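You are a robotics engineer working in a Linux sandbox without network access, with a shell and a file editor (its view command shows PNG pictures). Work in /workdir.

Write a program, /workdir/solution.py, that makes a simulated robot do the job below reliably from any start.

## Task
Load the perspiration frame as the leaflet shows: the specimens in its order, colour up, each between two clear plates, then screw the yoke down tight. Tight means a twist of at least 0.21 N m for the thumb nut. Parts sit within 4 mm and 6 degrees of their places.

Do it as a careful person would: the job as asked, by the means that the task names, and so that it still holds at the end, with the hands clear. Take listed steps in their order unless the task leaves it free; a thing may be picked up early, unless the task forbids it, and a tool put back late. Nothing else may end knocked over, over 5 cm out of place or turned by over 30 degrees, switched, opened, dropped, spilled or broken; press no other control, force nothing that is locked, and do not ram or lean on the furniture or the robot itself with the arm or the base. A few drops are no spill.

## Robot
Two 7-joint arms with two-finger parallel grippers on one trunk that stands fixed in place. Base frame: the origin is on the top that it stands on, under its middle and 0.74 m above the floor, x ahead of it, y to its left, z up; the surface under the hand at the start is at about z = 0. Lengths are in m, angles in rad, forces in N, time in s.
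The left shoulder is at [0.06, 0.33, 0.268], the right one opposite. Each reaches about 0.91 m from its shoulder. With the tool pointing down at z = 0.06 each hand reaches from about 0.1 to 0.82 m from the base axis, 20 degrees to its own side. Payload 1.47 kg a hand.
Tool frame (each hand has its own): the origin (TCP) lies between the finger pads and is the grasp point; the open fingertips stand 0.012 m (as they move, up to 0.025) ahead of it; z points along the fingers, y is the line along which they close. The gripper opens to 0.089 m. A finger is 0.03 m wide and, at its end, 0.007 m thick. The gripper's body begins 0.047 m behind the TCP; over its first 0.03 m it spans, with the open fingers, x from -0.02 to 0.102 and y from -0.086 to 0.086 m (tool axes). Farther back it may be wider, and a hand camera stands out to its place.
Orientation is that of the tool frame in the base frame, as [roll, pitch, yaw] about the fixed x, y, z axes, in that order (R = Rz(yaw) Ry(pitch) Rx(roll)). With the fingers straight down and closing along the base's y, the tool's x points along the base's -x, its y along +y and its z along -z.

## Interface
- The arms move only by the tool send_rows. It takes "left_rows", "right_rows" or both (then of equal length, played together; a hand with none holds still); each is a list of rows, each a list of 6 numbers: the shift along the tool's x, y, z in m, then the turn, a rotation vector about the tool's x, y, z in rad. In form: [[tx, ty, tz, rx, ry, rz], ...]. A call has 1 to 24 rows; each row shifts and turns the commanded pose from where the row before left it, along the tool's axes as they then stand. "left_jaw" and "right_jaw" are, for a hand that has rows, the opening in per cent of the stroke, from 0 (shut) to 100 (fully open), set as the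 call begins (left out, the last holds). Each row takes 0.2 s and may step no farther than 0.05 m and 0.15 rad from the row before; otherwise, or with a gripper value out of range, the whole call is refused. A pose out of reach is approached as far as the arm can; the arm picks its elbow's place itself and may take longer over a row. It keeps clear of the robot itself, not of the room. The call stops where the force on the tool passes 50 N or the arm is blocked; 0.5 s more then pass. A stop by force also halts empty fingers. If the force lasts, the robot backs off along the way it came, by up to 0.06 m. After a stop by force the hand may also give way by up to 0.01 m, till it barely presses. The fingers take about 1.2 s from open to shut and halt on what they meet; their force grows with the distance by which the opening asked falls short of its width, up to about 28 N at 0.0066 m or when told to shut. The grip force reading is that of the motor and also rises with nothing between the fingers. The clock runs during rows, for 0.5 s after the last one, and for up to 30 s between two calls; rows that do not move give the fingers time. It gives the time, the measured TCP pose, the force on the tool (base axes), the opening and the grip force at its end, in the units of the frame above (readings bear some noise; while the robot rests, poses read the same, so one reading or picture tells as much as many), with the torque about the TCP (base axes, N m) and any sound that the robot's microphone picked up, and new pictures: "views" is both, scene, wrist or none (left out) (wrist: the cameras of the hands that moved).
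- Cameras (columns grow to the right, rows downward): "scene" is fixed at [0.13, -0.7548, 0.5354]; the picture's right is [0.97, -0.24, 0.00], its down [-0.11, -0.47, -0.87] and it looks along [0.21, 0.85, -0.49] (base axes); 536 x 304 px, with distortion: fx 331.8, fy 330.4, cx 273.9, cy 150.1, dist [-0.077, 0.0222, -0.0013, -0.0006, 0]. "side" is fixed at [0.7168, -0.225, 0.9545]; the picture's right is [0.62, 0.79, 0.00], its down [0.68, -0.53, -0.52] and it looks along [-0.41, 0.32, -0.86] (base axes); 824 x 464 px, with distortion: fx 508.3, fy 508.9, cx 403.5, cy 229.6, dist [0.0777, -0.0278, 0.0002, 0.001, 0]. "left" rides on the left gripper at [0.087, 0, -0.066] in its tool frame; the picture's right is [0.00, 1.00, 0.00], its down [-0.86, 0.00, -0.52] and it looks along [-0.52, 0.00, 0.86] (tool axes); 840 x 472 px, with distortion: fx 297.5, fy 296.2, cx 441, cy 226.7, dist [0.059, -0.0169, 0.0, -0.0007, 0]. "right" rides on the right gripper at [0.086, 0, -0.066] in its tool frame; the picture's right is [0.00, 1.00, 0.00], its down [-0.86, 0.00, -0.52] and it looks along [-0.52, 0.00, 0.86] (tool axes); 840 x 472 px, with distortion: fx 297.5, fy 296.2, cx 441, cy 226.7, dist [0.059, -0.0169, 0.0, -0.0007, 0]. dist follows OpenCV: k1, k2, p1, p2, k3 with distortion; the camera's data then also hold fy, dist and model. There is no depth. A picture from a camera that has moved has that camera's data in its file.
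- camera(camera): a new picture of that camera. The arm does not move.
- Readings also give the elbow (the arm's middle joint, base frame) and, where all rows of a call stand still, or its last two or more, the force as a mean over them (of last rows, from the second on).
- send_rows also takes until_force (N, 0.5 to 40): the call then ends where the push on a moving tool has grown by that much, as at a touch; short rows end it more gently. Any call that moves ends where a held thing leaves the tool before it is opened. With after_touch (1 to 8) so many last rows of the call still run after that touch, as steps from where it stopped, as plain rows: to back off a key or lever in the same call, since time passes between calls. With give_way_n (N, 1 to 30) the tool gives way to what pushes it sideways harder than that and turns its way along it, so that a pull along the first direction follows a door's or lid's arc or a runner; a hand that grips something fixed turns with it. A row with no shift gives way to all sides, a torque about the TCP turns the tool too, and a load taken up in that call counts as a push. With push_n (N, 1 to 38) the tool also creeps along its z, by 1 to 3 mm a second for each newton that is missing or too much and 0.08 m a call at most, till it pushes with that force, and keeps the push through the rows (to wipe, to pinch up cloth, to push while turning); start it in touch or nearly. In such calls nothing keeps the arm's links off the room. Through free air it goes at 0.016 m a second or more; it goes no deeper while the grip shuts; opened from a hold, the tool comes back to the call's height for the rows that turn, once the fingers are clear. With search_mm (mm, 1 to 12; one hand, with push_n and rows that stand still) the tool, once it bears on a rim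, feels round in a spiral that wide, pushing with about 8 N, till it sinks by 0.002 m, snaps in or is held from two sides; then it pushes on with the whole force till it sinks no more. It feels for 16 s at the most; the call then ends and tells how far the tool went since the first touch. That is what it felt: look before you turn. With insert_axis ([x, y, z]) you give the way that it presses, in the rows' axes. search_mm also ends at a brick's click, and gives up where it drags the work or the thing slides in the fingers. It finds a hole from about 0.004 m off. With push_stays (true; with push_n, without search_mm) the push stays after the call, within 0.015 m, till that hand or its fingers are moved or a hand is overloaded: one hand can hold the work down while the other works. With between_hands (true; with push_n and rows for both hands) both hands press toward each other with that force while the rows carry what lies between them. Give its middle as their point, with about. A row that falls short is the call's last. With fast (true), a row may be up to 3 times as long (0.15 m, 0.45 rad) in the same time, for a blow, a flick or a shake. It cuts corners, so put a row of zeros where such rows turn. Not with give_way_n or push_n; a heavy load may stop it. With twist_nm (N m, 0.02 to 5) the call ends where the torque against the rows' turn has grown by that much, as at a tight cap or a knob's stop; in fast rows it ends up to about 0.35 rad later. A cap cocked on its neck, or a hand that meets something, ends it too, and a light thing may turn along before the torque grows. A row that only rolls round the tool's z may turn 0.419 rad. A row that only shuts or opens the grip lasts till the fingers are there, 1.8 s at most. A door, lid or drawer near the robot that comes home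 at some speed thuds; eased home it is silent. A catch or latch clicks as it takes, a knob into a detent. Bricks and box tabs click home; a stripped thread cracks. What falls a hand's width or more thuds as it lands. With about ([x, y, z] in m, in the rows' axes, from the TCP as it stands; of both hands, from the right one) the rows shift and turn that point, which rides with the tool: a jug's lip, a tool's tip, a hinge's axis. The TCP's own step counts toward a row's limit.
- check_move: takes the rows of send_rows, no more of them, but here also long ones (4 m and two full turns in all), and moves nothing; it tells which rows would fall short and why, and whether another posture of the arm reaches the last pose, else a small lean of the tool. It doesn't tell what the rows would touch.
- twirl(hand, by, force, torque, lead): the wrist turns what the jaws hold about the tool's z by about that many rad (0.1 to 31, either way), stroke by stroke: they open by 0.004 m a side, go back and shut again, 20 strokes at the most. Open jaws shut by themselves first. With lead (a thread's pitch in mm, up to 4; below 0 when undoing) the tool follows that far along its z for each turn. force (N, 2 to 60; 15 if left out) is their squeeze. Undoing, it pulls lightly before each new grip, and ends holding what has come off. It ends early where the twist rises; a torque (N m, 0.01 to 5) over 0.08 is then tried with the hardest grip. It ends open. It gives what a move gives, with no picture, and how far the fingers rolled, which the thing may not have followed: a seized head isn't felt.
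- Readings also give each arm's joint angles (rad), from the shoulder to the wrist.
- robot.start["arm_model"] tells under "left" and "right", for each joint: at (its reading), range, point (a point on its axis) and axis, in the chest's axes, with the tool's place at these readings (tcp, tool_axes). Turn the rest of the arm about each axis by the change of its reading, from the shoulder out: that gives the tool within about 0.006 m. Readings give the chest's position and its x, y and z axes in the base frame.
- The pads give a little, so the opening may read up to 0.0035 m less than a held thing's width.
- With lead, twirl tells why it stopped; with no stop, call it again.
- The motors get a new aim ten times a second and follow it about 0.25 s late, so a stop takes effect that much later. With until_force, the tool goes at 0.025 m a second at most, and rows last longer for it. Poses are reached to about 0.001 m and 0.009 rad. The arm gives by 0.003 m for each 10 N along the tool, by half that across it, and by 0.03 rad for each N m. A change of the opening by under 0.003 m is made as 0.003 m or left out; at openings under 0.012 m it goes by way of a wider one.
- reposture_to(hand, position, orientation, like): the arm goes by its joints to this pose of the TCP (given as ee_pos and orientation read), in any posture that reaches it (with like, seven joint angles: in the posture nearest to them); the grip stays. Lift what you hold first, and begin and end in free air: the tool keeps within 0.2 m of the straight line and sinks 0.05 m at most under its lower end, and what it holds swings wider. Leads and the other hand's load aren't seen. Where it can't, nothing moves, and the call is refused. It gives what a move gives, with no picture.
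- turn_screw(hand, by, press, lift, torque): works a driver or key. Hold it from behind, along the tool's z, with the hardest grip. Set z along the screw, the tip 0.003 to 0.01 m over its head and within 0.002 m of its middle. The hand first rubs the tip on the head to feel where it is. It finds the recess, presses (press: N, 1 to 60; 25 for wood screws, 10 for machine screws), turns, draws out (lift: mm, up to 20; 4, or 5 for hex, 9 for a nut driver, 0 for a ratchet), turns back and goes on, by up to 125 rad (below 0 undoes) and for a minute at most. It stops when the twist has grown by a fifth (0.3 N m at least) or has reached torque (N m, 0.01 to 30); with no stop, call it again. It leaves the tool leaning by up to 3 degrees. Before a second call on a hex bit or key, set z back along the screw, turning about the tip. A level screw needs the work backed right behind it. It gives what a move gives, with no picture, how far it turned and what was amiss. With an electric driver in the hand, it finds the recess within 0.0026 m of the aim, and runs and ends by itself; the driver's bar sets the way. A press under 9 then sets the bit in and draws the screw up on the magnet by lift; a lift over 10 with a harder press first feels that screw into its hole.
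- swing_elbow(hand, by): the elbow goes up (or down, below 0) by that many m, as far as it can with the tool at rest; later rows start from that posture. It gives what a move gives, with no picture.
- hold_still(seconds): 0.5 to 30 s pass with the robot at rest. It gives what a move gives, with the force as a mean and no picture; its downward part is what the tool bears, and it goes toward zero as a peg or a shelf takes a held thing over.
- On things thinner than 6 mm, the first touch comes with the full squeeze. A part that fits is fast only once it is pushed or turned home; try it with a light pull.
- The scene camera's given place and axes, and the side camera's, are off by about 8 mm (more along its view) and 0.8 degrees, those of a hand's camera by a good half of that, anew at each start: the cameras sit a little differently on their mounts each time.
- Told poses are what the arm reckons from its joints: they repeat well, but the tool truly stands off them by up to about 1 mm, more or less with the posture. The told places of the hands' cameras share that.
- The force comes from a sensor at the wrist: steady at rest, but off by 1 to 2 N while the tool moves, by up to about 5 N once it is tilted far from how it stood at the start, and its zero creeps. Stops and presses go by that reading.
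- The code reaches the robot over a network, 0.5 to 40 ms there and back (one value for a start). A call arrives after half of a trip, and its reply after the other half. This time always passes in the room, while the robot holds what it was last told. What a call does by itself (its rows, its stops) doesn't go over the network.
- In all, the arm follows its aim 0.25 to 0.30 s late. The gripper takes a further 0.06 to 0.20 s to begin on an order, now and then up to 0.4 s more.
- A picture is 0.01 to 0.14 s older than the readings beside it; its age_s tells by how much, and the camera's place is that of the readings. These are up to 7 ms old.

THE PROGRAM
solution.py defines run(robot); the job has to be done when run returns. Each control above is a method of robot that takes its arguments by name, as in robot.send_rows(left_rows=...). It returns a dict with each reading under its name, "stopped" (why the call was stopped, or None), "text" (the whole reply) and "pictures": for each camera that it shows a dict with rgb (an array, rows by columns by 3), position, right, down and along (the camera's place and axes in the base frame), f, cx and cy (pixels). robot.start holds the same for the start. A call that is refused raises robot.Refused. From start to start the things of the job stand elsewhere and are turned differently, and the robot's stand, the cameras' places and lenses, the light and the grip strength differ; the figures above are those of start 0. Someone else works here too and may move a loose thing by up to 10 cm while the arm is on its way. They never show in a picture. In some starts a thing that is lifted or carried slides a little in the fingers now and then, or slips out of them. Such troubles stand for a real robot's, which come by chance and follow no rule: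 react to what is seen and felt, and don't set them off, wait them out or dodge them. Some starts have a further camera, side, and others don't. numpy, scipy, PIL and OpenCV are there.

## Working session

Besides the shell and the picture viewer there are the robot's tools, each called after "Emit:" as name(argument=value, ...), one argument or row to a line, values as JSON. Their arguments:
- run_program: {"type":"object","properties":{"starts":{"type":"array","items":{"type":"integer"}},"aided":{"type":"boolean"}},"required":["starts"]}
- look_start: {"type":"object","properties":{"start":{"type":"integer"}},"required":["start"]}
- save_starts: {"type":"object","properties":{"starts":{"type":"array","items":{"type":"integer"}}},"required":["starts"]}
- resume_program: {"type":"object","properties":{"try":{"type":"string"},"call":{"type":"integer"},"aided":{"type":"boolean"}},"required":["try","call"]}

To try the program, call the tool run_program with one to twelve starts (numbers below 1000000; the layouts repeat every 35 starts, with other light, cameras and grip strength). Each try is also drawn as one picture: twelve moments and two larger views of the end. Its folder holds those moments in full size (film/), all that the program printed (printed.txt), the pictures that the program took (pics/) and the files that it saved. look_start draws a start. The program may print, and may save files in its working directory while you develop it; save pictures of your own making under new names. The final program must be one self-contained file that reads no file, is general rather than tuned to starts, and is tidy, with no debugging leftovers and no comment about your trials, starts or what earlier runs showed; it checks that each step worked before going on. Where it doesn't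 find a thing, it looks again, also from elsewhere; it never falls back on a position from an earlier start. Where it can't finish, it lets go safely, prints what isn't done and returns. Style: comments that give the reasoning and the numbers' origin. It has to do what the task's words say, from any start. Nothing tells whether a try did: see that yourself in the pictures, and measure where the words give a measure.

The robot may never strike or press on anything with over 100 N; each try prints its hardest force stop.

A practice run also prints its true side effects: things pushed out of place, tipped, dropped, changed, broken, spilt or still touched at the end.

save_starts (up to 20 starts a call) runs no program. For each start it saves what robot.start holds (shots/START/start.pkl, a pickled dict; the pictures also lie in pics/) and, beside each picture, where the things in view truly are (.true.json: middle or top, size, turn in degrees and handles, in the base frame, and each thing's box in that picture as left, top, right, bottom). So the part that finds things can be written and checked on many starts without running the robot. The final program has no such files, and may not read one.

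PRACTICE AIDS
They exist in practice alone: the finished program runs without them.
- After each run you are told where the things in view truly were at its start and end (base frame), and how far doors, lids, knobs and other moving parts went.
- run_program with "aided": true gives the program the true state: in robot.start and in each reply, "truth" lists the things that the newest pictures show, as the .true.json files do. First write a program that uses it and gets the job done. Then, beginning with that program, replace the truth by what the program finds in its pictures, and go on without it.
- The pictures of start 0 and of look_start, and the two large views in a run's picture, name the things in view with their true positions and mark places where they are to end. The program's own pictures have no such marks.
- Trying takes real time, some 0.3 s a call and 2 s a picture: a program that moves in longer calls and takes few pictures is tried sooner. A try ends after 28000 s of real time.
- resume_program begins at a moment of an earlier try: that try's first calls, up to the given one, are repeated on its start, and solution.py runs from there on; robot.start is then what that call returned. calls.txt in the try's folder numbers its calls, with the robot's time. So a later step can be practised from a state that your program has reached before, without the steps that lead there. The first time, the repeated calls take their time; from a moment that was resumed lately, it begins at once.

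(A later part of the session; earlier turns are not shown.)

```bash
cd /workdir; cat dev/p3_job.py
```

```text
# ----------------------------------------------------------------------------------------------
# The job
# ----------------------------------------------------------------------------------------------
NEAR, FAR = 0.24, 0.70       # the ring round a shoulder that an upright hand reaches with ease
SURE = 0.55                  # this share of an outline on edges is a fit; chance gives a third
SPARE_GAP = 0.014            # leaves a finger 7 mm to the part and more to its neighbours
SQUEEZE = 0.008              # over the 6.6 mm that give the full grip
SNUG, TIGHT = 0.05, 0.32     # N m: a nut that just bears, and half as much again as is asked
STROKE_TURNS = [flat_pose(0, 0, 0, -turn) for turn in (1.3, 2.6)]     # one stroke of the wrist


def nut_turns(x):
    """Headings for the hand at a stud, first those that put the camera over the frame."""
    return [turn + np.pi * (x < 0) for turn in (0, 0.5, -0.5, 1.0, -1.0, 1.5, -1.5)]


def pinch(part, turn, along=0.0, roll=0.0, pitch=0.0):
    """The tool's pose for a pinch across a part, by default square to it and at its middle.
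    The fingertips come just under a thin part on its rails, and stay clear of the top and of
    what a part will be set on."""
    kind = part.kind
    tips = {PLATE: -0.0005, PRESSURE_PLATE: 0.0, YOKE: 0.001, NUT: 0.005}.get(kind, -0.001)
    tips -= abs(np.sin(roll)) * kind.width / 2 + abs(np.sin(pitch)) * 0.01
    tips = max(tips, 0.0005 - part.place[2])
    return (part.pose @ nudge((along, 0, 0, roll, pitch, 0))
            @ flat_pose(0, 0, tips + fingertip(kind.width), turn) @ FINGERS_DOWN)


def drawn_back(tool, distance):
    return tool @ make_pose((0, 0, -distance))


def way_down(tool):
    """The poses by which the hand comes to a pinch: from above, and at last along its axis."""
    return [at_height(drawn_back(tool, 0.03), max(TRAVEL_Z, tool[2, 3] + 0.07)),
            drawn_back(tool, 0.03), tool]


class Job:
    def __init__(self, robot):
        self.robot, self.pilot = robot, Pilot(robot)
        self.wanted = dict(KIT)     # how many of each kind are still lying about
        self.parts = []             # those of them whose place is known
        self.bare = None            # tells how far the top is bare round a place
        self.frame = None           # the frame's pose
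        self.confirmed = False      # whether that was just checked from above
        self.plan = []              # the kinds that go into it, from the bottom up
        self.laid = []              # those that are in it
        self.nuts = {}              # for each stud with a nut on it, the angle screwed so far
        self.tight = False

    def level(self, count):
        """The height of the stack's first so many parts."""
        return FRAME.thickness + sum(BOSS_TOP if kind is PRESSURE_PLATE else kind.thickness
                                     for kind in self.laid[:count])

    @property
    def stack(self):
        return self.level(len(self.laid))

    @property
    def deck(self):
        """The height of the topmost plate's face."""
        plates = [n for n, kind in enumerate(self.laid) if kind in (PLATE, PRESSURE_PLATE)]
        return self.level(plates[-1]) + self.laid[plates[-1]].thickness if plates else self.level(0)

    def load_boxes(self, frame):
        """The corners of what is in the frame."""
        boxes = [corners(PLATE.length + 0.002, PLATE.width + 0.002, FRAME.thickness, self.deck)]
        if YOKE in self.laid:
            boxes.append(corners(YOKE.length, YOKE.width + 0.002, self.stack - YOKE.thickness,
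                                 self.stack))
        boxes += [corners(NUT.length, NUT.width, self.stack, STUD_TOP + NUT.thickness) + (x, 0, 0)
                  for x in self.nuts]
        return [apply(frame, box) for box in boxes]

    def ground(self, points, parts=()):
        """The height of what is known to lie under some points."""
        heights = np.zeros(points.shape[:-1])
        for part, top in [(Part(FRAME, self.frame), FRAME.thickness),
                          (Part(PLATE, self.frame), self.deck),
                          *((part, part.place[2] + part.kind.thickness) for part in parts)]:
            heights = np.maximum(heights, top * part.covers(points, -0.001))
        return heights

    # ---- looking

    def look(self, arm):
        return View(arm, self.robot.camera(camera=arm.side)["pictures"][arm.side])

    def look_around(self, x, y):
        """Four pictures all round from each hand. Until the wall is known the elbows stay
        upright, and only the last joint turns."""
        arms = sorted(self.pilot.arms, key=lambda arm: arm.outward * arm.pose[1, 3])
        views = []
        for arm in arms:
            self.pilot.run(arm, [at_height(arm.pose, 0.38)], gap=STROKE)
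            joints = arm.postures(hand_pose(x, arm.outward * y, 0.38, np.pi))[0]
            for angle in np.copysign(1, arm.joints[6]) * np.array([2.4, 0.8, -0.8, -2.4]):
                joints[6] = angle
                arm.swing_to(joints)
                views.append(self.look(arm))
        return views

    def views_of(self, arm, point, height=0.27):
        """Views of a place from three sides, each from 0.09 m off or as near to that as the
        arm gets with ease. The hand leans so that the place shows clear of the fingers."""
        for side in heading(arm.pose) + np.array([0, 2.1, -2.1]):
            options = []
            for z, change in itertools.product((height, 0.38), (0, 0.5, -0.5)):
                radius, bearing = arm.polar(point[:2] - 0.09 * direction(side + change))
                eye = np.r_[arm.around(np.clip(radius, 0.22, 0.6), bearing), z]
                x, y = (point - eye)[:2]
                lean = np.arctan2(np.hypot(x, y), z) - 0.4
                options.append([arm.with_eye_at(eye, np.arctan2(y, x), min(lean, 0.45))])
            try:
                self.go(arm, options, STROKE)
            except NoWay:
                continue
            view = self.look(arm)
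            hide_leaflet(view, self.pilot.leaflet)
            yield view

    def handiest(self, point):
        return min(self.pilot.arms, key=lambda arm: self.strain(arm, point) + 0.5 * (
            not arm.calibrated) + np.linalg.norm(arm.pose[:3, 3] - point))

    def note(self, view, middle, reach):
        """Bring the list of parts up to date with a view."""
        hide_leaflet(view, self.pilot.leaflet)
        for box in self.load_boxes(self.frame) if self.laid else []:
            view.hide(box)
        seen = find_parts(view, [kind for kind in KIT if self.wanted[kind]], middle, reach)
        for part in seen:       # a look from far aside counts for less
            part.score -= np.hypot(*(part.place - view.camera[:3, 3])[:2])
        for part in self.parts:
            part.score -= 0.01  # and so does an older one
        self.parts = distinct(self.parts + [part for part in seen if self.frame is None
                                            or not Part(FRAME, self.frame).covers(part.place)])

    def known(self, kind):
        parts = [part for part in self.parts if part.kind is kind]
        return [part for part in parts if part.fallen] or parts[:self.wanted[kind]]

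    def hunt(self, kind, near=None):
        """Look over the top from one place after another, until a part of a kind is known."""
        places = [np.array([x, y, 0]) for x in (0.3, 0.55, 0.75) for y in (0, 0.3, -0.3, 0.6, -0.6)]
        places = [p for p in places if apply(inverse(self.pilot.leaflet), p)[0] < 0.1]
        if near is not None:
            places = [near] + sorted(places, key=lambda p: np.linalg.norm(p - near))
        for place in places:
            if self.known(kind):
                break
            log('  NOTE hunt', kind.name, place)  #DBG
            for view in itertools.islice(self.views_of(self.handiest(place), place, 0.35), 1):
                self.note(view, place, 0.4)
        if not self.known(kind):
            raise Missing(f"no {kind.name} is to be seen")

    def survey(self):
        """Find the leaflet, the frame and the parts. Returns the specimens' order."""
        views = []
        for x, y in ((0.40, 0.27), (0.48, 0.20), (0.34, 0.30)):
            views += self.look_around(x, y)
            for arm in self.pilot.arms:
                grey = top_colour([view for view in views if view.arm is arm])
                arm.cast, arm.shade = arm.cast + grey - grey.mean(), grey.mean()
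            leaflet = find_leaflet(views)
            if leaflet is not None:
                break
        else:
            raise Missing("the leaflet is not to be seen")
        self.pilot.set_room(leaflet)
        self.bare = bare_room(views)
        for view in views:
            self.note(view, view.camera[:3, 3] - 0.12 * view.tool[:3, 0], 0.48)
        log('survey', leaflet[:2, 3], [(k.name, len(self.known(k))) for k in KIT if len(self.known(k)) < KIT[k]])  #DBG
        self.hunt(FRAME)
        self.frame, self.wanted[FRAME] = self.known(FRAME)[0].pose, 0
        self.parts = [part for part in self.parts if part.kind is not FRAME]
        return self.read_leaflet()

    def read_leaflet(self):
        """Face the page from the front, leaning so that it lies clear of the fingers."""
        leaflet, views = self.pilot.leaflet, []
        for before, aside, z, lean in ((0.06, -0.05, 0.36, 0.45), (0.0, -0.08, 0.34, 0.3),
                                       (0.06, 0.05, 0.38, 0.6), (0.12, 0.0, 0.36, 0.3)):
            options = [[leaflet @ hand_pose(-before, aside, z, turn, lean)]
                       for turn in (0, 0.3, -0.3)]
            for arm in sorted(self.pilot.arms,
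                              key=lambda arm: abs(arm.polar(options[0][0][:3, 3])[0] - 0.5)):
                try:
                    self.go(arm, options)
                except NoWay:
                    continue
                views.append(self.look(arm))
                order = read_order(views, leaflet)
                if order:
                    return order
                break
        raise Missing("the leaflet's order can't be read")

    def frames_in(self, view):
        """What may be the frame: it can have been moved by 0.1 m since it was last seen."""
        return [part.pose for part in find_parts(view, [FRAME], self.frame[:3, 3], 0.24)
                if np.linalg.norm(part.place - self.frame[:3, 3]) < 0.13]

    def calibrate(self, arm):
        """Find where the camera truly sits on the tool, from views of the frame with the hand
        turned far apart. The camera stands over the frame, so that no side of it shows."""
        for _ in range(3):
            views, poses = [], []
            bearing = arm.polar(self.frame[:3, 3])[1]
            sweep = np.copysign(1, wrap(heading(arm.pose) - bearing))
            for turn, z, lean, back in ((1.3, 0.27, -0.3, 0), (2.5, 0.21, -0.38, 0),
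                                        (3.8, 0.23, -0.1, 0.07), (5.0, 0.25, -0.2, 0.03)):
                yaws = bearing + sweep * turn + np.array([0, 0.4, -0.4, 0.8, -0.8])
                eyes = [np.r_[self.frame[:2, 3] - back * direction(yaw), z] for yaw in yaws]
                try:
                    self.go(arm, [[arm.with_eye_at(*way, lean)] for way in zip(eyes, yaws)], STROKE)
                except NoWay:
                    continue
                view = self.look(arm)
                for guess in self.frames_in(view)[:1] or [self.frame]:
                    for box in self.load_boxes(guess) if self.laid else []:
                        view.hide(box)
                    pose, support = measure(view, FRAME, guess, (.007, .007, .006, 0, 0, .05),
                                            (0, 0, 0, .015, .015, 0))
                    log('  calib', support, six(pose))  #DBG
                    if support > SURE:
                        views.append(view)
                        poses.append(pose)
                        self.frame = flat_pose(*pose[:2, 3], 0, heading(pose)
                                               + np.pi * (pose[:3, 0] @ self.frame[:3, 0] < 0))
            if len(views) >= 3:
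                mount, frame, misfit = fit_mount(arm, views, poses)
                log('calibrated', arm.side, misfit, six(inverse(arm.mount) @ mount), six(frame))  #DBG
                if misfit < 1.2:
                    arm.mount, arm.calibrated = mount, True
                    self.set_frame(frame)
                    return
        raise Trouble(f"the {arm.side} camera can't be calibrated")

    def set_frame(self, pose):
        """The frame looks the same from both ends; its studs keep their names."""
        self.frame = pose @ flat_pose(0, 0, 0, np.pi * (pose[:3, 0] @ self.frame[:3, 0] < 0))

    def check_frame(self, view, guess=None, reach=0.006):
        """Measure the frame anew. Returns whether it is about where it is thought to be. Its
        height is left a little free, for the arm's own error."""
        guess = at_height(self.frame if guess is None else guess, 0)
        view = view.without(self.load_boxes(guess))
        frame, support = measure(view, FRAME, guess, (reach, reach, 0, 0, 0, 7 * reach),
                                 (0, 0, .002, 0, 0, 0))
        log('  frame', round(support, 2), six(inverse(self.frame) @ frame)[[0, 1, 2, 5]], truth=(FRAME, frame))  #DBG
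        if support > SURE:
            self.set_frame(frame)
        return support > SURE

    def find_frame(self):
        """Look for the frame from above, with an empty hand."""
        for view in self.views_of(self.handiest(self.frame[:3, 3]), self.frame[:3, 3], 0.3):
            for guess in [self.frame] + self.frames_in(view):
                if self.check_frame(view, guess, 0.015):
                    self.confirmed = True
                    return
        raise Trouble("the frame is not to be seen")

    def find_fallen(self, kind, place, hints=()):
        """Find a part that may lie anyhow round a place, and put it first on the list."""
        views = list(self.views_of(self.handiest(place), place))
        others = [part.box for part in self.parts if part.kind is kind]
        hints = list(hints)
        if np.linalg.norm((place - self.frame[:3, 3])[:2]) < 0.25:
            any(self.check_frame(view) for view in views)
            seats = [(0, 0, self.stack)]
            if kind is NUT:
                seats = [(x, 0, STUD_TOP - LEAD_IN) for x in (STUD_X, -STUD_X) if x not in self.nuts]
            hints += [self.frame @ make_pose(seat) for seat in seats]
        if kind is PLATE and self.laid:
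            others += self.load_boxes(self.frame)
        elif kind is NUT:
            others += self.load_boxes(self.frame)[2:]
        elif kind is PRESSURE_PLATE:
            others.append(Part(FRAME, self.frame).box)
        part = locate(views, kind, place, others, self.ground, hints) if views else None
        log('  RECOVER', kind.name, *([round(part.score, 2), six(inverse(self.frame) @ part.pose)[:3], np.degrees(np.arcsin(part.pose[2, :2])).round()] if part else [None]), truth=part and (kind, part.pose)); dump(self)  #DBG
< truncated lines 290-561 >
....send(as_rows(arm.pose, way), **pressing)
        log('    slid', touched, six(arm.pose)[:3], arm.force)  #DBG
        self.pilot.run(arm, [shifted(arm.pose, z=0.02),
                             shifted(arm.pose, *(0.03 * ahead + (0, 0, 0.1)))])
        carried = [other for other in self.parts if on_rails and not hooks and other.place[2] > 0.009
                   and np.linalg.norm(np.cross(other.place - part.place, ahead)) < 0.02]
        for moved in set(carried + [part]):
            moved.pose, moved.fallen = shifted(moved.pose, *shift), False

    # ---- setting down

    def measure_load(self, view):
        """Measure a part in the fingers, and hide it from the view. Edges behind it can pass
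        for its own, so it is taken to have slid only if that fits clearly better."""
        arm, kind = view.arm, view.arm.load
        turn = 0 if kind is NUT else 0.01
        pose, support = measure(view, kind, view.tool @ arm.grip, (.003, 0, 0, 0, 0, 0),
                                (0, .001, .0007, .005, .005, turn))
        slid, better = measure(view, kind, view.tool @ arm.grip, (.012, 0, .004, 0, 20 * turn, 0),
                               (0, .002, 0, .01, .02, 2 * turn))
        log('  aim', round(support, 2), six(inverse(view.tool @ arm.grip) @ pose), round(better, 2), six(inverse(view.tool @ arm.grip) @ slid), truth=(kind, slid if better > support + 0.15 else pose))  #DBG
        if better > support + 0.15:
            pose, support = slid, better
        view.hide(apply(pose, corners(kind.length + 0.004, kind.width + 0.004, 0,
                                      kind.thickness + 0.002)))
        if support > 0.8 * SURE:
            arm.grip = inverse(view.tool) @ pose

    def over_frame(self, arm, x):
        """Carry a part over its place. It and the frame are measured in one picture there, so
        that what is left of the camera's error cancels. Returns its seat, in the frame's axes."""
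        if arm.load is NUT:     # with the camera over the frame, and room to turn the wrist
            seats = [flat_pose(x, 0, STUD_TOP, turn) for turn in nut_turns(x)]
            plans = [(seat, stroke) for stroke in (STROKE_TURNS, []) for seat in seats]
        else:
            plans = [(flat_pose(x, 0, self.stack, turn), []) for turn in (0, np.pi)]
        hover = STUD_TOP + (0.02 if arm.load is NUT else 0.012)
        options = [[self.frame @ pose @ inverse(arm.grip)
                    for pose in [at_height(seat, hover), seat] + [seat @ t for t in stroke]]
                   for seat, stroke in plans]
        seat = plans[self.go(arm, options)][0]
        if not arm.holds():
            raise Dropped(f"the {arm.load.name} is no longer in the fingers")
        view = self.look(arm)
        self.measure_load(view)
        if not (self.check_frame(view) or self.confirmed):
            raise Trouble("the frame isn't where it was")
        return seat

    def ease_down(self, arm, seat, rims):
        """Lower a held part onto its seat; returns whether it got there. Past the rims (the
        tops of studs and pins) it goes in steps of 1.2 mm, which build up 4 N at the most, and
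        the force is read at rest, where it is good to 0.3 N. The posts' tapered tips push the
        part the way it has to go. Arm and camera together may err by 4 mm in height."""
        line, z, floor, stopped = seat, STUD_TOP + 0.004, seat[2, 3], None
        tool = lambda: self.frame @ at_height(line, z) @ inverse(arm.grip)
        self.pilot.run(arm, [tool()], step=0.01)
        rest = arm.force, arm.torque
        for _ in range(70):
            ahead = [z - rim - 0.002 for rim in (*rims, floor + 0.002) if z > rim - 0.005]
            step = np.clip(min(ahead, default=0), 0.0012, 0.006)
            push, twist = ((self.frame @ seat)[:3, :3].T @ (now - then)
                           for now, then in zip((arm.force, arm.torque), rest))
            aside = np.array([push[0], push[1], twist[2] / STUD_X])
            size, borne = np.linalg.norm(aside), push[2] > 1.5 or bool(stopped)
            if size > 1 or borne: log('    z %.1f' % (1000 * z), push, twist, six(inverse(seat) @ line)[[0, 1, 5]])  #DBG
            if borne and z < floor + 0.005 and (size < push[2] or stopped or z < floor - 0.002):
                return True
            if size > max(1.0, 0.5 * push[2]):
                shift = 0.0005 * aside / size
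                line = line @ flat_pose(*shift[:2], 0, shift[2] / STUD_X)
                z -= 0 if borne or size > 2.5 else 0.0012
            elif borne:         # square on top of a post; the torque tells on which side
                away = (np.sign(twist[1]), 0) if z > PIN_TOP + 0.005 else (0, -np.sign(twist[0]))
                line, z = line @ make_pose((*0.0008 * np.array(away), 0)), z + 0.0024
            else:
                z -= step
            if z < floor - 0.007 or np.linalg.norm((line - seat)[:2, 3]) > 0.0035:
                break
            stopped = arm.move([tool()], until_force=12)
        log('  NOTE not seated', z - floor, six(inverse(seat) @ line))  #DBG
        return False

    def seat(self, arm):
        """Set a held part on the stack, and let go."""
        kind = arm.load
        rims = [] if kind in SPECIMENS else [STUD_TOP] if kind is YOKE else [STUD_TOP, PIN_TOP]
        for _ in range(3):
            seat = self.over_frame(arm, 0)
            if self.ease_down(arm, seat, rims):
                log('  lowered', six(inverse(self.frame @ seat) @ arm.pose @ arm.grip))  #DBG
                self.let_go(arm, kind)
                return
            self.lift(arm)
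        raise Trouble(f"the {kind.name} doesn't go into the frame")

    # ---- checking and mending

    def unlay(self, pose=None):
        """Count the top part of the stack as one that has to be picked up again."""
        kind = self.laid.pop()
        self.wanted[kind] += 1
        pose = self.frame @ make_pose((0, 0, self.stack)) if pose is None else pose
        self.parts.insert(0, Part(kind, pose, 2.0, fallen=True))

    def inspect(self, arm):
        """See that the top specimen lies in its place, under a plate or not. If it doesn't,
        clear the way to it. The posts hold all other parts to within 1 mm."""
        count = max((n for n, kind in enumerate(self.laid) if kind in SPECIMENS), default=None)
        if count is None or PRESSURE_PLATE in self.laid:
            return
        for view in itertools.chain([self.look(arm)], self.views_of(arm, self.frame[:3, 3])):
            self.check_frame(view)
            place = self.frame @ make_pose((0, 0, self.level(count)))
            pose, support = measure(view, self.laid[count], place, (.012, .011, 0, 0, 0, .2),
                                    (0, 0, .001, 0, 0, 0))
            off = np.linalg.norm((pose - place)[:2, 3]), abs(wrap(heading(pose) - heading(place)))
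            log('  inspect', round(support, 2), six(inverse(place) @ pose), truth=(self.laid[count], pose))  #DBG
            if support > SURE:
                break
        if support > SURE and off[0] < 0.003 and off[1] < np.radians(4):
            return
        log('  RECOVER specimen is off')  #DBG
        if len(self.laid) > count + 1:
            self.unlay()
            self.set_aside(self.fetch(PLATE))
        self.unlay(pose)
        if support < SURE:
            self.find_fallen(self.parts.pop(0).kind, place[:3, 3])

    def lay(self):
        """Fetch the next part and put it on the stack."""
        kind = self.plan[len(self.laid)]
        log('LAY', kind.name)  #DBG
        arm = self.fetch(kind)
        self.seat(arm)
        log('  laid', truth=(kind, self.frame @ make_pose((0, 0, self.stack))), view=self.look(arm))  #DBG
        self.laid.append(kind)
        self.wanted[kind] -= 1
        self.confirmed = False
        self.inspect(arm)

    def recover(self, trouble):
        """Come back to a known state: empty hands up, and the frame and any lost part found."""
        print(f"{trouble}; looking again")
        for arm in self.pilot.arms:
            kind, place = arm.load, arm.pose[:3, 3]
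            if kind and (isinstance(trouble, Dropped) or not arm.holds()):
                log('  DROPPED', kind.name, six(arm.pose)); dump(self)  #DBG
                self.let_go(arm, kind)
                self.find_fallen(kind, place)
                return
            if kind:
                self.lift(arm)
                self.set_aside(arm)
            elif place[2] < TRAVEL_Z - 0.005:
                self.lift(arm)
        self.find_frame()

    # ---- the nuts

    def start_nut(self, x):
        """Fetch a nut and set it on a stud. Its bore has a chamfer, which centres it from 1.5 mm
        off if the hand presses and gives way; from farther off it has to be felt for."""
        log('LAY nut')  #DBG
        arm = self.fetch(NUT)
        for _ in range(3):
            seat = self.over_frame(arm, x)
            tool = self.frame @ seat @ inverse(arm.grip)
            self.pilot.run(arm, [shifted(tool, z=0.006)])
            if arm.feel_down(shifted(tool, z=-LEAD_IN - 0.004), 0.0012):
                for way in ({"give_way_n": 1.5, "push_n": 8}, {"search_mm": 3, "push_n": 6}):
                    arm.send([STILL] * 10, **way)
                    off = arm.pose[:3, 3] - tool[:3, 3]
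                    log('  nut', list(way)[0], off * 1000, truth=(NUT, arm.pose @ arm.grip))  #DBG
                    if abs(off[2] + LEAD_IN) < 0.6 * LEAD_IN and np.hypot(*off[:2]) < 0.005:
                        arm.load, self.confirmed = None, False
                        self.nuts[x], self.wanted[NUT] = 0.0, self.wanted[NUT] - 1
                        self.turn_nut(arm, x, 2.0, SNUG)
                        return
            self.pilot.run(arm, [shifted(arm.pose, z=0.02)])
        raise Trouble("the nut doesn't go onto its stud")

    def turn_nut(self, arm, x, angle, torque):
        """Turn the nut between the fingers and leave it. Returns whether it rose to torque."""
        bears = arm.twirl(angle, torque)
        self.nuts[x] += arm.readings["fingers rolled"]
        log('  twirl', x, torque, bears, arm.readings['fingers rolled'], arm.readings['strokes'], round(self.nuts[x], 1))  #DBG
        self.pilot.run(arm, [shifted(arm.pose, z=0.025)], gap=NUT.width + SPARE_GAP)
        return bears

    def grip_nut(self, x):
        """Bring the open fingers round the nut on a stud. Returns the arm, and the nut's height
        over the yoke as it is seen."""
        z = max(STUD_TOP - LEAD_IN - PITCH * self.nuts[x] / (2 * np.pi), self.stack)
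        stud = apply(self.frame, (x, 0, z))
        plans = [(flat_pose(x, 0, z, turn), stroke)
                 for stroke in (STROKE_TURNS, []) for turn in nut_turns(x)]
        tool = lambda pose: pinch(Part(NUT, self.frame @ pose), 0)
        options = [[shifted(tool(nut), z=0.025), tool(nut)] + [tool(nut @ t) for t in stroke]
                   for nut, stroke in plans]
        arm = self.handiest(stud)
        if not arm.calibrated:
            self.calibrate(arm)
        nut = self.frame @ plans[self.go(arm, options, NUT.width + SPARE_GAP)][0]
        view = self.look(arm)
        pose, support = measure(view, NUT, nut, (.004, .004, .005, 0, 0, 0))
        log('  on stud', round(support, 2), 'h %.1f' % (1000 * (pose[2, 3] - self.stack)), six(inverse(nut) @ pose)[:3], truth=(NUT, pose))  #DBG
        if support > SURE:
            self.pilot.run(arm, [shifted(pinch(Part(NUT, pose), 0), z=0.015)])
            if not arm.feel_down(pinch(Part(NUT, pose), 0), 0.004):
                return arm, pose[2, 3] - self.frame[2, 3] - self.stack
        raise Trouble("a nut isn't found on its stud")

    def screw_down(self):
        """The yoke rocks on the pressure plate's bosses, so the nuts are brought down together:
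        each by count to within a turn of the yoke, then by turns, until neither goes on."""
        free_run = 2 * np.pi * (STUD_TOP - LEAD_IN - self.stack) / PITCH - 6
        for x in sorted(self.nuts, key=self.nuts.get, reverse=True):
            while self.nuts[x] < free_run - 1:
                if self.turn_nut(self.grip_nut(x)[0], x, min(15, free_run - self.nuts[x]), SNUG):
                    break
        firm = []
        for _ in range(24):
            x = min((x for x in self.nuts if x not in firm), key=self.nuts.get)
            before, (arm, height) = self.nuts[x], self.grip_nut(x)
            bears = self.turn_nut(arm, x, 3.0, TIGHT)
            if bears and height > 0.004:
                raise Trouble("a nut binds before it reaches the yoke")
            # A nut that goes on may have taken the load off the other.
            firm = (firm if self.nuts[x] - before < 1 else []) + [x] * bears
            if len(firm) == 2:
                self.tight = True
                log('  end', view=self.look(arm))  #DBG
                return
        raise Trouble("the nuts don't come tight")

    # ---- the whole

    def step(self):
        if not self.plan:
            order = self.survey()
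            self.plan = [kind for specimen in order for kind in (PLATE, specimen)]
            self.plan += [PLATE, PRESSURE_PLATE, YOKE]
        elif self.laid != self.plan:
            self.lay()
        elif len(self.nuts) < 2:
            self.start_nut(next(x for x in (STUD_X, -STUD_X) if x not in self.nuts))
        else:
            self.screw_down()
        dump(self)  #DBG

    def work(self):
        """Fifteen steps do the job; the rest are for making up what goes wrong."""
        trouble = None
        for _ in range(32):
            try:
                if trouble:
                    self.recover(trouble)
                    trouble = None
                self.step()
                if self.tight:
                    return
            except Missing:
                raise
            except (Trouble, self.robot.Refused) as error:
                if self.frame is None:
                    raise
                trouble = error
                log('  NOTE', error)  #DBG
                SPY.troubles += not isinstance(error, Dropped)  #DBG
                if SPY.troubles > 4: raise  #DBG
        raise Trouble(trouble or "the stack doesn't stay as it is laid")

    def withdraw(self):
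        """Put down what is held, and take both hands away."""
        for arm in self.pilot.arms:
            try:
                if arm.load:
                    self.lift(arm)
                    self.set_aside(arm)
                self.pilot.park(arm)
            except (Trouble, self.robot.Refused) as error:
                print(f"The {arm.side} hand stays where it is: {error}")

    def left_undone(self):
        if not self.plan:
            return "the whole job"
        return ", ".join([f"lay the {kind.name}" for kind in self.plan[len(self.laid):]]
                         + ["fit a thumb nut"] * (2 - len(self.nuts)) + ["tighten the nuts"])
```

Emit:
run_program(
  starts=[15,21,26,29,32,4,10,28],
  aided=true,
)

```text
start 15: the program ran to its end; ended at 417 s after 274 calls; force stops 0; side effects: none; picture: runs/031_start15/film.png
truly, at the start (base frame, m): frame base middle [0.181, 0.148, 0.045], turned 159.0 degrees; acrylic plate middle [0.188, 0.343, 0.015], turned -4.0 degrees; webbing specimen middle [0.184, -0.153, 0.013], turned -21.0 degrees; acrylic plate middle [0.194, 0.433, 0.015], turned -4.0 degrees; webbing specimen middle [0.236, -0.016, 0.013], turned -21.0 degrees; acrylic plate middle [0.201, 0.522, 0.015], turned -4.0 degrees; webbing specimen middle [0.159, -0.221, 0.013], turned -21.0 degrees; acrylic plate middle [0.453, 0.453, 0.015], turned 12.0 degrees; webbing specimen middle [0.21, -0.085, 0.013], turned -21.0 degrees; acrylic plate middle [0.433, 0.541, 0.015], turned 12.0 degrees; pressure plate middle [0.472, 0.365, 0.023], turned 12.0 degrees; yoke bar middle [0.45, 0.064, 0.004], turned -74.0 degrees; thumb nut middle [0.365, -0.221, 0.008], turned 147.0 degrees; thumb nut middle [0.458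, 0.239, 0.008], turned -40.0 degrees; leaflet middle [0.646, 0.058, 0.133], turned -92.0 degrees; plate rest middle [0.453, 0.453, 0.006], turned -78.0 degrees
truly, at the end (base frame, m): frame base middle [0.181, 0.148, 0.045], turned 159.0 degrees; acrylic plate middle [0.188, 0.343, 0.015], turned -4.0 degrees; webbing specimen middle [0.402, 0.045, 0.006], turned -17.0 degrees; acrylic plate middle [0.194, 0.433, 0.015], turned -4.0 degrees; webbing specimen middle [0.236, -0.016, 0.013], turned -21.0 degrees; acrylic plate middle [0.201, 0.522, 0.015], turned -4.0 degrees; webbing specimen middle [0.159, -0.221, 0.013], turned -21.0 degrees; acrylic plate middle [0.453, 0.453, 0.015], turned 12.0 degrees; webbing specimen middle [0.21, -0.085, 0.013], turned -21.0 degrees; acrylic plate middle [0.181, 0.148, 0.017], turned 159.0 degrees; pressure plate middle [0.472, 0.365, 0.023], turned 12.0 degrees; yoke bar middle [0.45, 0.064, 0.004], turned -74.0 degrees; thumb nut middle [0.365, -0.221, 0.008], turned 147.0 degrees; thumb nut middle [0.458, 0.239, 0.008], turned -40.0 degrees; plate rest middle [0.194, 0.433, 0.006], turned -94.0 degrees; plate rest middle [0.453, 0.453, 0.006], turned -78.0 degrees
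the red specimen has slipped out of the fingers; looking again
TROUBLE no red specimen is to be seen
real 425

start 21: the program ran to its end; ended at 1022 s after 638 calls; force stops 0; side effects: none; picture: runs/031_start21/film.png
truly, at the start (base frame, m): frame base middle [0.239, 0.262, 0.045], turned -72.0 degrees; acrylic plate middle [0.197, 0.446, 0.015], turned -13.0 degrees; webbing specimen middle [0.38, -0.04, 0.013], turned -3.0 degrees; acrylic plate middle [0.217, 0.533, 0.015], turned -13.0 degrees; webbing specimen middle [0.388, 0.106, 0.013], turned -3.0 degrees; acrylic plate middle [0.237, 0.621, 0.015], turned -13.0 degrees; webbing specimen middle [0.375, -0.113, 0.013], turned -3.0 degrees; acrylic plate middle [0.443, 0.497, 0.015], turned -6.0 degrees; webbing specimen middle [0.384, 0.033, 0.013], turned -3.0 degrees; acrylic plate middle [0.452, 0.586, 0.015], turned -6.0 degrees; pressure plate middle [0.433, 0.407, 0.023], turned -6.0 degrees; yoke bar middle [0.367, 0.258, 0.004], turned 92.0 degrees; thumb nut middle [0.484, 0.195, 0.008], turned -31.0 degrees; thumb nut middle [0.541, -0.103, 0.008], turned 80.0 degrees; plate rest middle [0.382, -0.004, 0.006], turned -93.0 degrees; plate rest middle [0.443, 0.497, 0.006], turned -96.0 degrees
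truly, at the end (base frame, m): frame base middle [0.239, 0.262, 0.045], turned -72.0 degrees; acrylic plate middle [0.197, 0.446, 0.015], turned -13.0 degrees; webbing specimen middle [0.24, 0.263, 0.02], turned -72.0 degrees; acrylic plate middle [0.523, 0.318, 0.003], turned -83.0 degrees; webbing specimen middle [0.241, 0.262, 0.027], turned 107.0 degrees; acrylic plate middle [0.24, 0.262, 0.031], turned 108.0 degrees; webbing specimen middle [0.24, 0.263, 0.035], turned -72.0 degrees; acrylic plate middle [0.24, 0.262, 0.024], turned -72.0 degrees; webbing specimen middle [0.381, 0.049, 0.013], turned 8.0 degrees; acrylic plate middle [0.24, 0.263, 0.017], turned 108.0 degrees; pressure plate middle [0.433, 0.408, 0.023], turned -6.0 degrees; yoke bar middle [0.367, 0.258, 0.004], turned 92.0 degrees; thumb nut middle [0.479, 0.194, 0.008], turned -26.0 degrees; thumb nut middle [0.541, -0.103, 0.008], turned 80.0 degrees; plate rest middle [0.217, 0.533, 0.006], turned -103.0 degrees; plate rest middle [0.442, 0.497, 0.006], turned -96.0 degrees
the clear plate has slipped out of the fingers; looking again
the left hand finds no way there; looking again
the blue specimen has slipped out of the fingers; looking again
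the clear plate has slipped out of the fingers; looking again
the clear plate has slipped out of the fingers; looking again
the clear plate has slipped out of the fingers; looking again
the clear plate has slipped out of the fingers; looking again
the clear plate has slipped out of the fingers; looking again
the clear plate is out of reach; looking again
the clear plate is out of reach; looking again
the clear plate is out of reach; looking again
TROUBLE the clear plate is out of reach
real 833

start 26: the program ran to its end; ended at 971 s after 585 calls; force stops 0; side effects: none; picture: runs/031_start26/film.png
truly, at the start (base frame, m): frame base middle [0.222, 0.264, 0.045], turned 145.0 degrees; acrylic plate middle [0.095, 0.454, 0.015], turned -24.0 degrees; webbing specimen middle [0.184, -0.059, 0.013], turned -13.0 degrees; acrylic plate middle [0.132, 0.536, 0.015], turned -24.0 degrees; webbing specimen middle [0.217, 0.084, 0.013], turned -13.0 degrees; acrylic plate middle [0.169, 0.618, 0.015], turned -24.0 degrees; webbing specimen middle [0.167, -0.13, 0.013], turned -13.0 degrees; acrylic plate middle [0.423, 0.498, 0.015], turned -4.0 degrees; webbing specimen middle [0.201, 0.013, 0.013], turned -13.0 degrees; acrylic plate middle [0.429, 0.588, 0.015], turned -4.0 degrees; pressure plate middle [0.397, 0.407, 0.023], turned 5.0 degrees; yoke bar middle [0.382, -0.034, 0.004], turned -172.0 degrees; thumb nut middle [0.373, 0.168, 0.008], turned -136.0 degrees; thumb nut middle [0.413, -0.161, 0.008], turned 140.0 degrees; leaflet middle [0.606, 0.13, 0.133], turned -90.0 degrees; plate rest middle [0.423, 0.498, 0.006], turned -94.0 degrees
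truly, at the end (base frame, m): frame base middle [0.222, 0.264, 0.045], turned 145.0 degrees; acrylic plate middle [0.095, 0.454, 0.015], turned -24.0 degrees; webbing specimen middle [0.221, 0.264, 0.02], turned -35.0 degrees; acrylic plate middle [0.132, 0.536, 0.015], turned -24.0 degrees; webbing specimen middle [0.221, 0.264, 0.028], turned -35.0 degrees; acrylic plate middle [0.221, 0.264, 0.031], turned -35.0 degrees; webbing specimen middle [0.468, -0.093, 0.001], turned -84.0 degrees; acrylic plate middle [0.222, 0.263, 0.024], turned -36.0 degrees; webbing specimen middle [0.201, 0.013, 0.013], turned -13.0 degrees; acrylic plate middle [0.221, 0.264, 0.017], turned -35.0 degrees; pressure plate middle [0.397, 0.407, 0.023], turned 5.0 degrees; yoke bar middle [0.382, -0.034, 0.004], turned -172.0 degrees; thumb nut middle [0.373, 0.168, 0.008], turned -136.0 degrees; plate rest middle [0.132, 0.536, 0.006], turned -114.0 degrees; plate rest middle [0.423, 0.498, 0.006], turned -94.0 degrees
the left hand finds no way there; looking again
the left hand finds no way there; looking again
the clear plate has slipped out of the fingers; looking again
the clear plate has slipped out of the fingers; looking again
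the left hand finds no way there; looking again
the right hand finds no way there; looking again
the yellow specimen has slipped out of the fingers; looking again
TROUBLE no yellow specimen is to be seen
real 832

start 29: the program ran to its end; ended at 1074 s after 690 calls; force stops 0; side effects: none; picture: runs/031_start29/film.png
truly, at the start (base frame, m): frame base middle [0.186, 0.191, 0.045], turned 121.0 degrees; acrylic plate middle [0.287, 0.392, 0.015], turned 1.0 degrees; webbing specimen middle [0.246, -0.118, 0.013], turned -5.0 degrees; acrylic plate middle [0.285, 0.482, 0.015], turned 1.0 degrees; webbing specimen middle [0.257, 0.028, 0.013], turned -5.0 degrees; acrylic plate middle [0.283, 0.572, 0.015], turned 1.0 degrees; webbing specimen middle [0.24, -0.191, 0.013], turned -5.0 degrees; acrylic plate middle [0.434, 0.439, 0.015], turned 7.0 degrees; webbing specimen middle [0.252, -0.045, 0.013], turned -5.0 degrees; acrylic plate middle [0.423, 0.528, 0.015], turned 7.0 degrees; pressure plate middle [0.444, 0.35, 0.023], turned 7.0 degrees; yoke bar middle [0.111, -0.12, 0.004], turned -59.0 degrees; thumb nut middle [0.384, 0.106, 0.008], turned 106.0 degrees; thumb nut middle [0.466, 0.138, 0.008], turned -130.0 degrees; plate rest middle [0.434, 0.439, 0.006], turned -83.0 degrees; plate rest middle [0.285, 0.482, 0.006], turned -89.0 degrees
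truly, at the end (base frame, m): frame base middle [0.186, 0.191, 0.045], turned 121.0 degrees; acrylic plate middle [0.287, 0.392, 0.015], turned 1.0 degrees; webbing specimen middle [0.187, 0.19, 0.02], turned -59.0 degrees; acrylic plate middle [0.285, 0.482, 0.015], turned 1.0 degrees; webbing specimen middle [0.186, 0.191, 0.028], turned -59.0 degrees; acrylic plate middle [0.186, 0.191, 0.031], turned -59.0 degrees; webbing specimen middle [0.499, -0.012, 0.001], turned -117.0 degrees; acrylic plate middle [0.187, 0.191, 0.024], turned -59.0 degrees; webbing specimen middle [0.252, -0.044, 0.013], turned -5.0 degrees; acrylic plate middle [0.185, 0.191, 0.017], turned 121.0 degrees; pressure plate middle [0.444, 0.35, 0.023], turned 7.0 degrees; yoke bar middle [0.111, -0.12, 0.004], turned -59.0 degrees; thumb nut middle [0.384, 0.106, 0.008], turned 106.0 degrees; thumb nut middle [0.467, 0.137, 0.008], turned -130.0 degrees; plate rest middle [0.285, 0.482, 0.006], turned -89.0 degrees; plate rest middle [0.433, 0.439, 0.006], turned -83.0 degrees
the clear plate has slipped out of the fingers; looking again
the red specimen has slipped out of the fingers; looking again
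the left hand finds no way there; looking again
the clear plate has slipped out of the fingers; looking again
the clear plate has slipped out of the fingers; looking again
the left hand finds no way there; looking again
the clear plate has slipped out of the fingers; looking again
the right hand finds no way there; looking again
the yellow specimen has slipped out of the fingers; looking again
TROUBLE no yellow specimen is to be seen
real 884

start 32: the program ran to its end; ended at 839 s after 550 calls; force stops 0; side effects: none; picture: runs/031_start32/film.png
truly, at the start (base frame, m): frame base middle [0.24, -0.21, 0.045], turned 155.0 degrees; acrylic plate middle [0.215, 0.003, 0.015], turned 23.0 degrees; webbing specimen middle [0.218, -0.541, 0.013], turned -8.0 degrees; acrylic plate middle [0.18, 0.086, 0.015], turned 23.0 degrees; webbing specimen middle [0.239, -0.396, 0.013], turned -8.0 degrees; acrylic plate middle [0.145, 0.169, 0.015], turned 23.0 degrees; webbing specimen middle [0.208, -0.613, 0.013], turned -8.0 degrees; acrylic plate middle [0.466, 0.106, 0.015], turned 13.0 degrees; webbing specimen middle [0.229, -0.468, 0.013], turned -8.0 degrees; acrylic plate middle [0.446, 0.193, 0.015], turned 13.0 degrees; pressure plate middle [0.487, 0.018, 0.023], turned 13.0 degrees; yoke bar middle [0.444, -0.401, 0.004], turned -56.0 degrees; thumb nut middle [0.528, -0.564, 0.008], turned -26.0 degrees; thumb nut middle [0.47, -0.26, 0.008], turned -145.0 degrees; plate rest middle [0.224, -0.505, 0.006], turned -98.0 degrees; plate rest middle [0.18, 0.086, 0.006], turned -67.0 degrees
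truly, at the end (base frame, m): frame base middle [0.24, -0.21, 0.045], turned 155.0 degrees; acrylic plate middle [0.215, 0.003, 0.015], turned 23.0 degrees; webbing specimen middle [0.272, -0.241, 0.034], turned 141.0 degrees; acrylic plate middle [0.18, 0.086, 0.015], turned 23.0 degrees; webbing specimen middle [0.239, -0.396, 0.013], turned -8.0 degrees; acrylic plate middle [0.145, 0.169, 0.015], turned 23.0 degrees; webbing specimen middle [0.208, -0.613, 0.013], turned -8.0 degrees; acrylic plate middle [0.241, -0.21, 0.017], turned -25.0 degrees; webbing specimen middle [0.229, -0.468, 0.013], turned -8.0 degrees; acrylic plate middle [0.446, 0.193, 0.015], turned 13.0 degrees; pressure plate middle [0.487, 0.018, 0.023], turned 13.0 degrees; yoke bar middle [0.444, -0.401, 0.004], turned -56.0 degrees; thumb nut middle [0.528, -0.564, 0.008], turned -26.0 degrees; thumb nut middle [0.47, -0.26, 0.008], turned -145.0 degrees; plate rest middle [0.224, -0.505, 0.006], turned -98.0 degrees
the red specimen has slipped out of the fingers; looking again
the red specimen has slipped out of the fingers; looking again
the red specimen is out of reach; looking again
the red specimen is out of reach; looking again
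the red specimen is out of reach; looking again
the red specimen is out of reach; looking again
TROUBLE the red specimen is out of reach
real 734

start 4: the program ran to its end; ended at 1953 s after 901 calls; force stops 0; side effects: none; picture: runs/031_start4/film.png
truly, at the start (base frame, m): frame base middle [0.525, -0.111, 0.045], turned 104.0 degrees; acrylic plate middle [0.372, -0.099, 0.015], turned 109.0 degrees; webbing specimen middle [0.818, -0.094, 0.013], turned 108.0 degrees; acrylic plate middle [0.287, -0.128, 0.015], turned 109.0 degrees; webbing specimen middle [0.679, -0.138, 0.013], turned 108.0 degrees; acrylic plate middle [0.201, -0.157, 0.015], turned 109.0 degrees; webbing specimen middle [0.887, -0.071, 0.013], turned 108.0 degrees; acrylic plate middle [0.263, 0.129, 0.015], turned 90.0 degrees; webbing specimen middle [0.748, -0.116, 0.013], turned 108.0 degrees; acrylic plate middle [0.173, 0.13, 0.015], turned 90.0 degrees; pressure plate middle [0.353, 0.129, 0.023], turned 90.0 degrees; yoke bar middle [0.542, 0.041, 0.004], turned -163.0 degrees; thumb nut middle [0.723, 0.037, 0.008], turned -1.0 degrees; thumb nut middle [0.637, 0.123, 0.008], turned 28.0 degrees; plate rest middle [0.263, 0.129, 0.006], turned 0.0 degrees; plate rest middle [0.287, -0.128, 0.006], turned 19.0 degrees
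truly, at the end (base frame, m): frame base middle [0.525, -0.111, 0.045], turned 104.0 degrees; acrylic plate middle [0.524, -0.11, 0.031], turned 104.0 degrees; webbing specimen middle [0.525, -0.11, 0.02], turned 103.0 degrees; acrylic plate middle [0.526, -0.11, 0.016], turned 104.0 degrees; webbing specimen middle [0.525, -0.11, 0.028], turned 104.0 degrees; acrylic plate middle [0.525, -0.11, 0.046], turned -77.0 degrees; webbing specimen middle [0.524, -0.109, 0.035], turned 103.0 degrees; acrylic plate middle [0.525, -0.11, 0.024], turned 103.0 degrees; webbing specimen middle [0.526, -0.11, 0.042], turned 104.0 degrees; acrylic plate middle [0.525, -0.111, 0.039], turned 104.0 degrees; pressure plate middle [0.525, -0.11, 0.06], turned 104.0 degrees; yoke bar middle [0.525, -0.111, 0.074], turned 103.0 degrees; thumb nut middle [0.539, -0.171, 0.086], turned 69.0 degrees; thumb nut middle [0.51, -0.05, 0.086], turned 13.0 degrees; leaflet middle [0.64, 0.272, 0.133], turned 2.0 degrees
the left hand falls short; looking again
DONE
real 1494

start 10: the program ran to its end; ended at 2121 s after 1252 calls; force stops 0; side effects: none; picture: runs/031_start10/film.png
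truly, at the start (base frame, m): frame base middle [0.458, -0.153, 0.045], turned -7.0 degrees; acrylic plate middle [0.284, -0.118, 0.015], turned 79.0 degrees; webbing specimen middle [0.761, -0.065, 0.013], turned 90.0 degrees; acrylic plate middle [0.195, -0.101, 0.015], turned 79.0 degrees; webbing specimen middle [0.615, -0.065, 0.013], turned 90.0 degrees; acrylic plate middle [0.107, -0.085, 0.015], turned 79.0 degrees; webbing specimen middle [0.834, -0.065, 0.013], turned 90.0 degrees; acrylic plate middle [0.204, 0.119, 0.015], turned 92.0 degrees; webbing specimen middle [0.688, -0.065, 0.013], turned 90.0 degrees; acrylic plate middle [0.114, 0.117, 0.015], turned 92.0 degrees; pressure plate middle [0.312, 0.111, 0.023], turned 73.0 degrees; yoke bar middle [0.477, 0.079, 0.004], turned -166.0 degrees; thumb nut middle [0.676, 0.124, 0.008], turned 117.0 degrees; thumb nut middle [0.606, -0.203, 0.008], turned -19.0 degrees; leaflet middle [0.578, 0.3, 0.133], turned -1.0 degrees; plate rest middle [0.204, 0.119, 0.006], turned 2.0 degrees
truly, at the end (base frame, m): frame base middle [0.458, -0.153, 0.045], turned -7.0 degrees; acrylic plate middle [0.458, -0.154, 0.029], turned 173.0 degrees; webbing specimen middle [0.458, -0.153, 0.02], turned 172.0 degrees; acrylic plate middle [0.459, -0.152, 0.017], turned -7.0 degrees; webbing specimen middle [0.459, -0.153, 0.033], turned -7.0 degrees; acrylic plate middle [0.458, -0.153, 0.036], turned 173.0 degrees; webbing specimen middle [0.83, -0.065, 0.013], turned 90.0 degrees; acrylic plate middle [0.459, -0.154, 0.024], turned -7.0 degrees; webbing specimen middle [0.695, -0.292, 0.001], turned 90.0 degrees; acrylic plate middle [0.112, 0.112, 0.015], turned 92.0 degrees; pressure plate middle [0.312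, 0.111, 0.023], turned 73.0 degrees; yoke bar middle [0.477, 0.079, 0.004], turned -166.0 degrees; thumb nut middle [0.676, 0.124, 0.008], turned 117.0 degrees; thumb nut middle [0.606, -0.203, 0.008], turned -19.0 degrees; leaflet middle [0.578, 0.3, 0.133], turned -1.0 degrees
the clear plate has slipped out of the fingers; looking again
the clear plate has slipped out of the fingers; looking again
the red specimen has slipped out of the fingers; looking again
the red specimen has slipped out of the fingers; looking again
the red specimen has slipped out of the fingers; looking again
the red specimen has slipped out of the fingers; looking again
the red specimen has slipped out of the fingers; looking again
the clear plate has slipped out of the fingers; looking again
the clear plate has slipped out of the fingers; looking again
TROUBLE no clear plate is to be seen
real 1561

start 28: the program ran to its end; ended at 1343 s after 837 calls; force stops 0; side effects: none; picture: runs/031_start28/film.png
truly, at the start (base frame, m): frame base middle [0.171, 0.157, 0.045], turned -173.0 degrees; acrylic plate middle [0.296, 0.314, 0.015], turned 6.0 degrees; webbing specimen middle [0.274, -0.159, 0.013], turned 13.0 degrees; acrylic plate middle [0.287, 0.403, 0.015], turned 6.0 degrees; webbing specimen middle [0.241, -0.017, 0.013], turned 13.0 degrees; acrylic plate middle [0.278, 0.493, 0.015], turned 6.0 degrees; webbing specimen middle [0.29, -0.23, 0.013], turned 13.0 degrees; acrylic plate middle [0.448, 0.424, 0.015], turned 0.0 degrees; webbing specimen middle [0.257, -0.088, 0.013], turned 13.0 degrees; acrylic plate middle [0.449, 0.514, 0.015], turned 0.0 degrees; pressure plate middle [0.441, 0.322, 0.023], turned 30.0 degrees; yoke bar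 middle [0.428, 0.116, 0.004], turned -53.0 degrees; thumb nut middle [0.401, -0.109, 0.008], turned 146.0 degrees; thumb nut middle [0.472, -0.066, 0.008], turned 31.0 degrees; plate rest middle [0.287, 0.403, 0.006], turned -84.0 degrees; plate rest middle [0.448, 0.424, 0.006], turned -90.0 degrees
truly, at the end (base frame, m): frame base middle [0.171, 0.157, 0.045], turned -173.0 degrees; acrylic plate middle [0.171, 0.157, 0.016], turned 6.0 degrees; webbing specimen middle [0.171, 0.158, 0.02], turned 6.0 degrees; acrylic plate middle [0.172, 0.157, 0.046], turned -173.0 degrees; webbing specimen middle [0.171, 0.159, 0.028], turned 7.0 degrees; acrylic plate middle [0.171, 0.156, 0.039], turned -174.0 degrees; webbing specimen middle [0.171, 0.157, 0.035], turned 7.0 degrees; acrylic plate middle [0.171, 0.156, 0.031], turned 7.0 degrees; webbing specimen middle [0.171, 0.157, 0.043], turned 7.0 degrees; acrylic plate middle [0.171, 0.157, 0.024], turned 6.0 degrees; pressure plate middle [0.17, 0.156, 0.06], turned 7.0 degrees; yoke bar middle [0.171, 0.158, 0.075], turned 7.0 degrees; thumb nut middle [0.109, 0.15, 0.091], turned -102.0 degrees; thumb nut middle [0.233, 0.164, 0.088], turned -86.0 degrees; plate rest middle [0.287, 0.403, 0.006], turned -84.0 degrees; plate rest middle [0.266, -0.124, 0.006], turned -77.0 degrees
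the left hand finds no way there; looking again
the right hand falls short; looking again
the right hand falls short; looking again
the right hand falls short; looking again
TROUBLE the right hand falls short
real 1037
```

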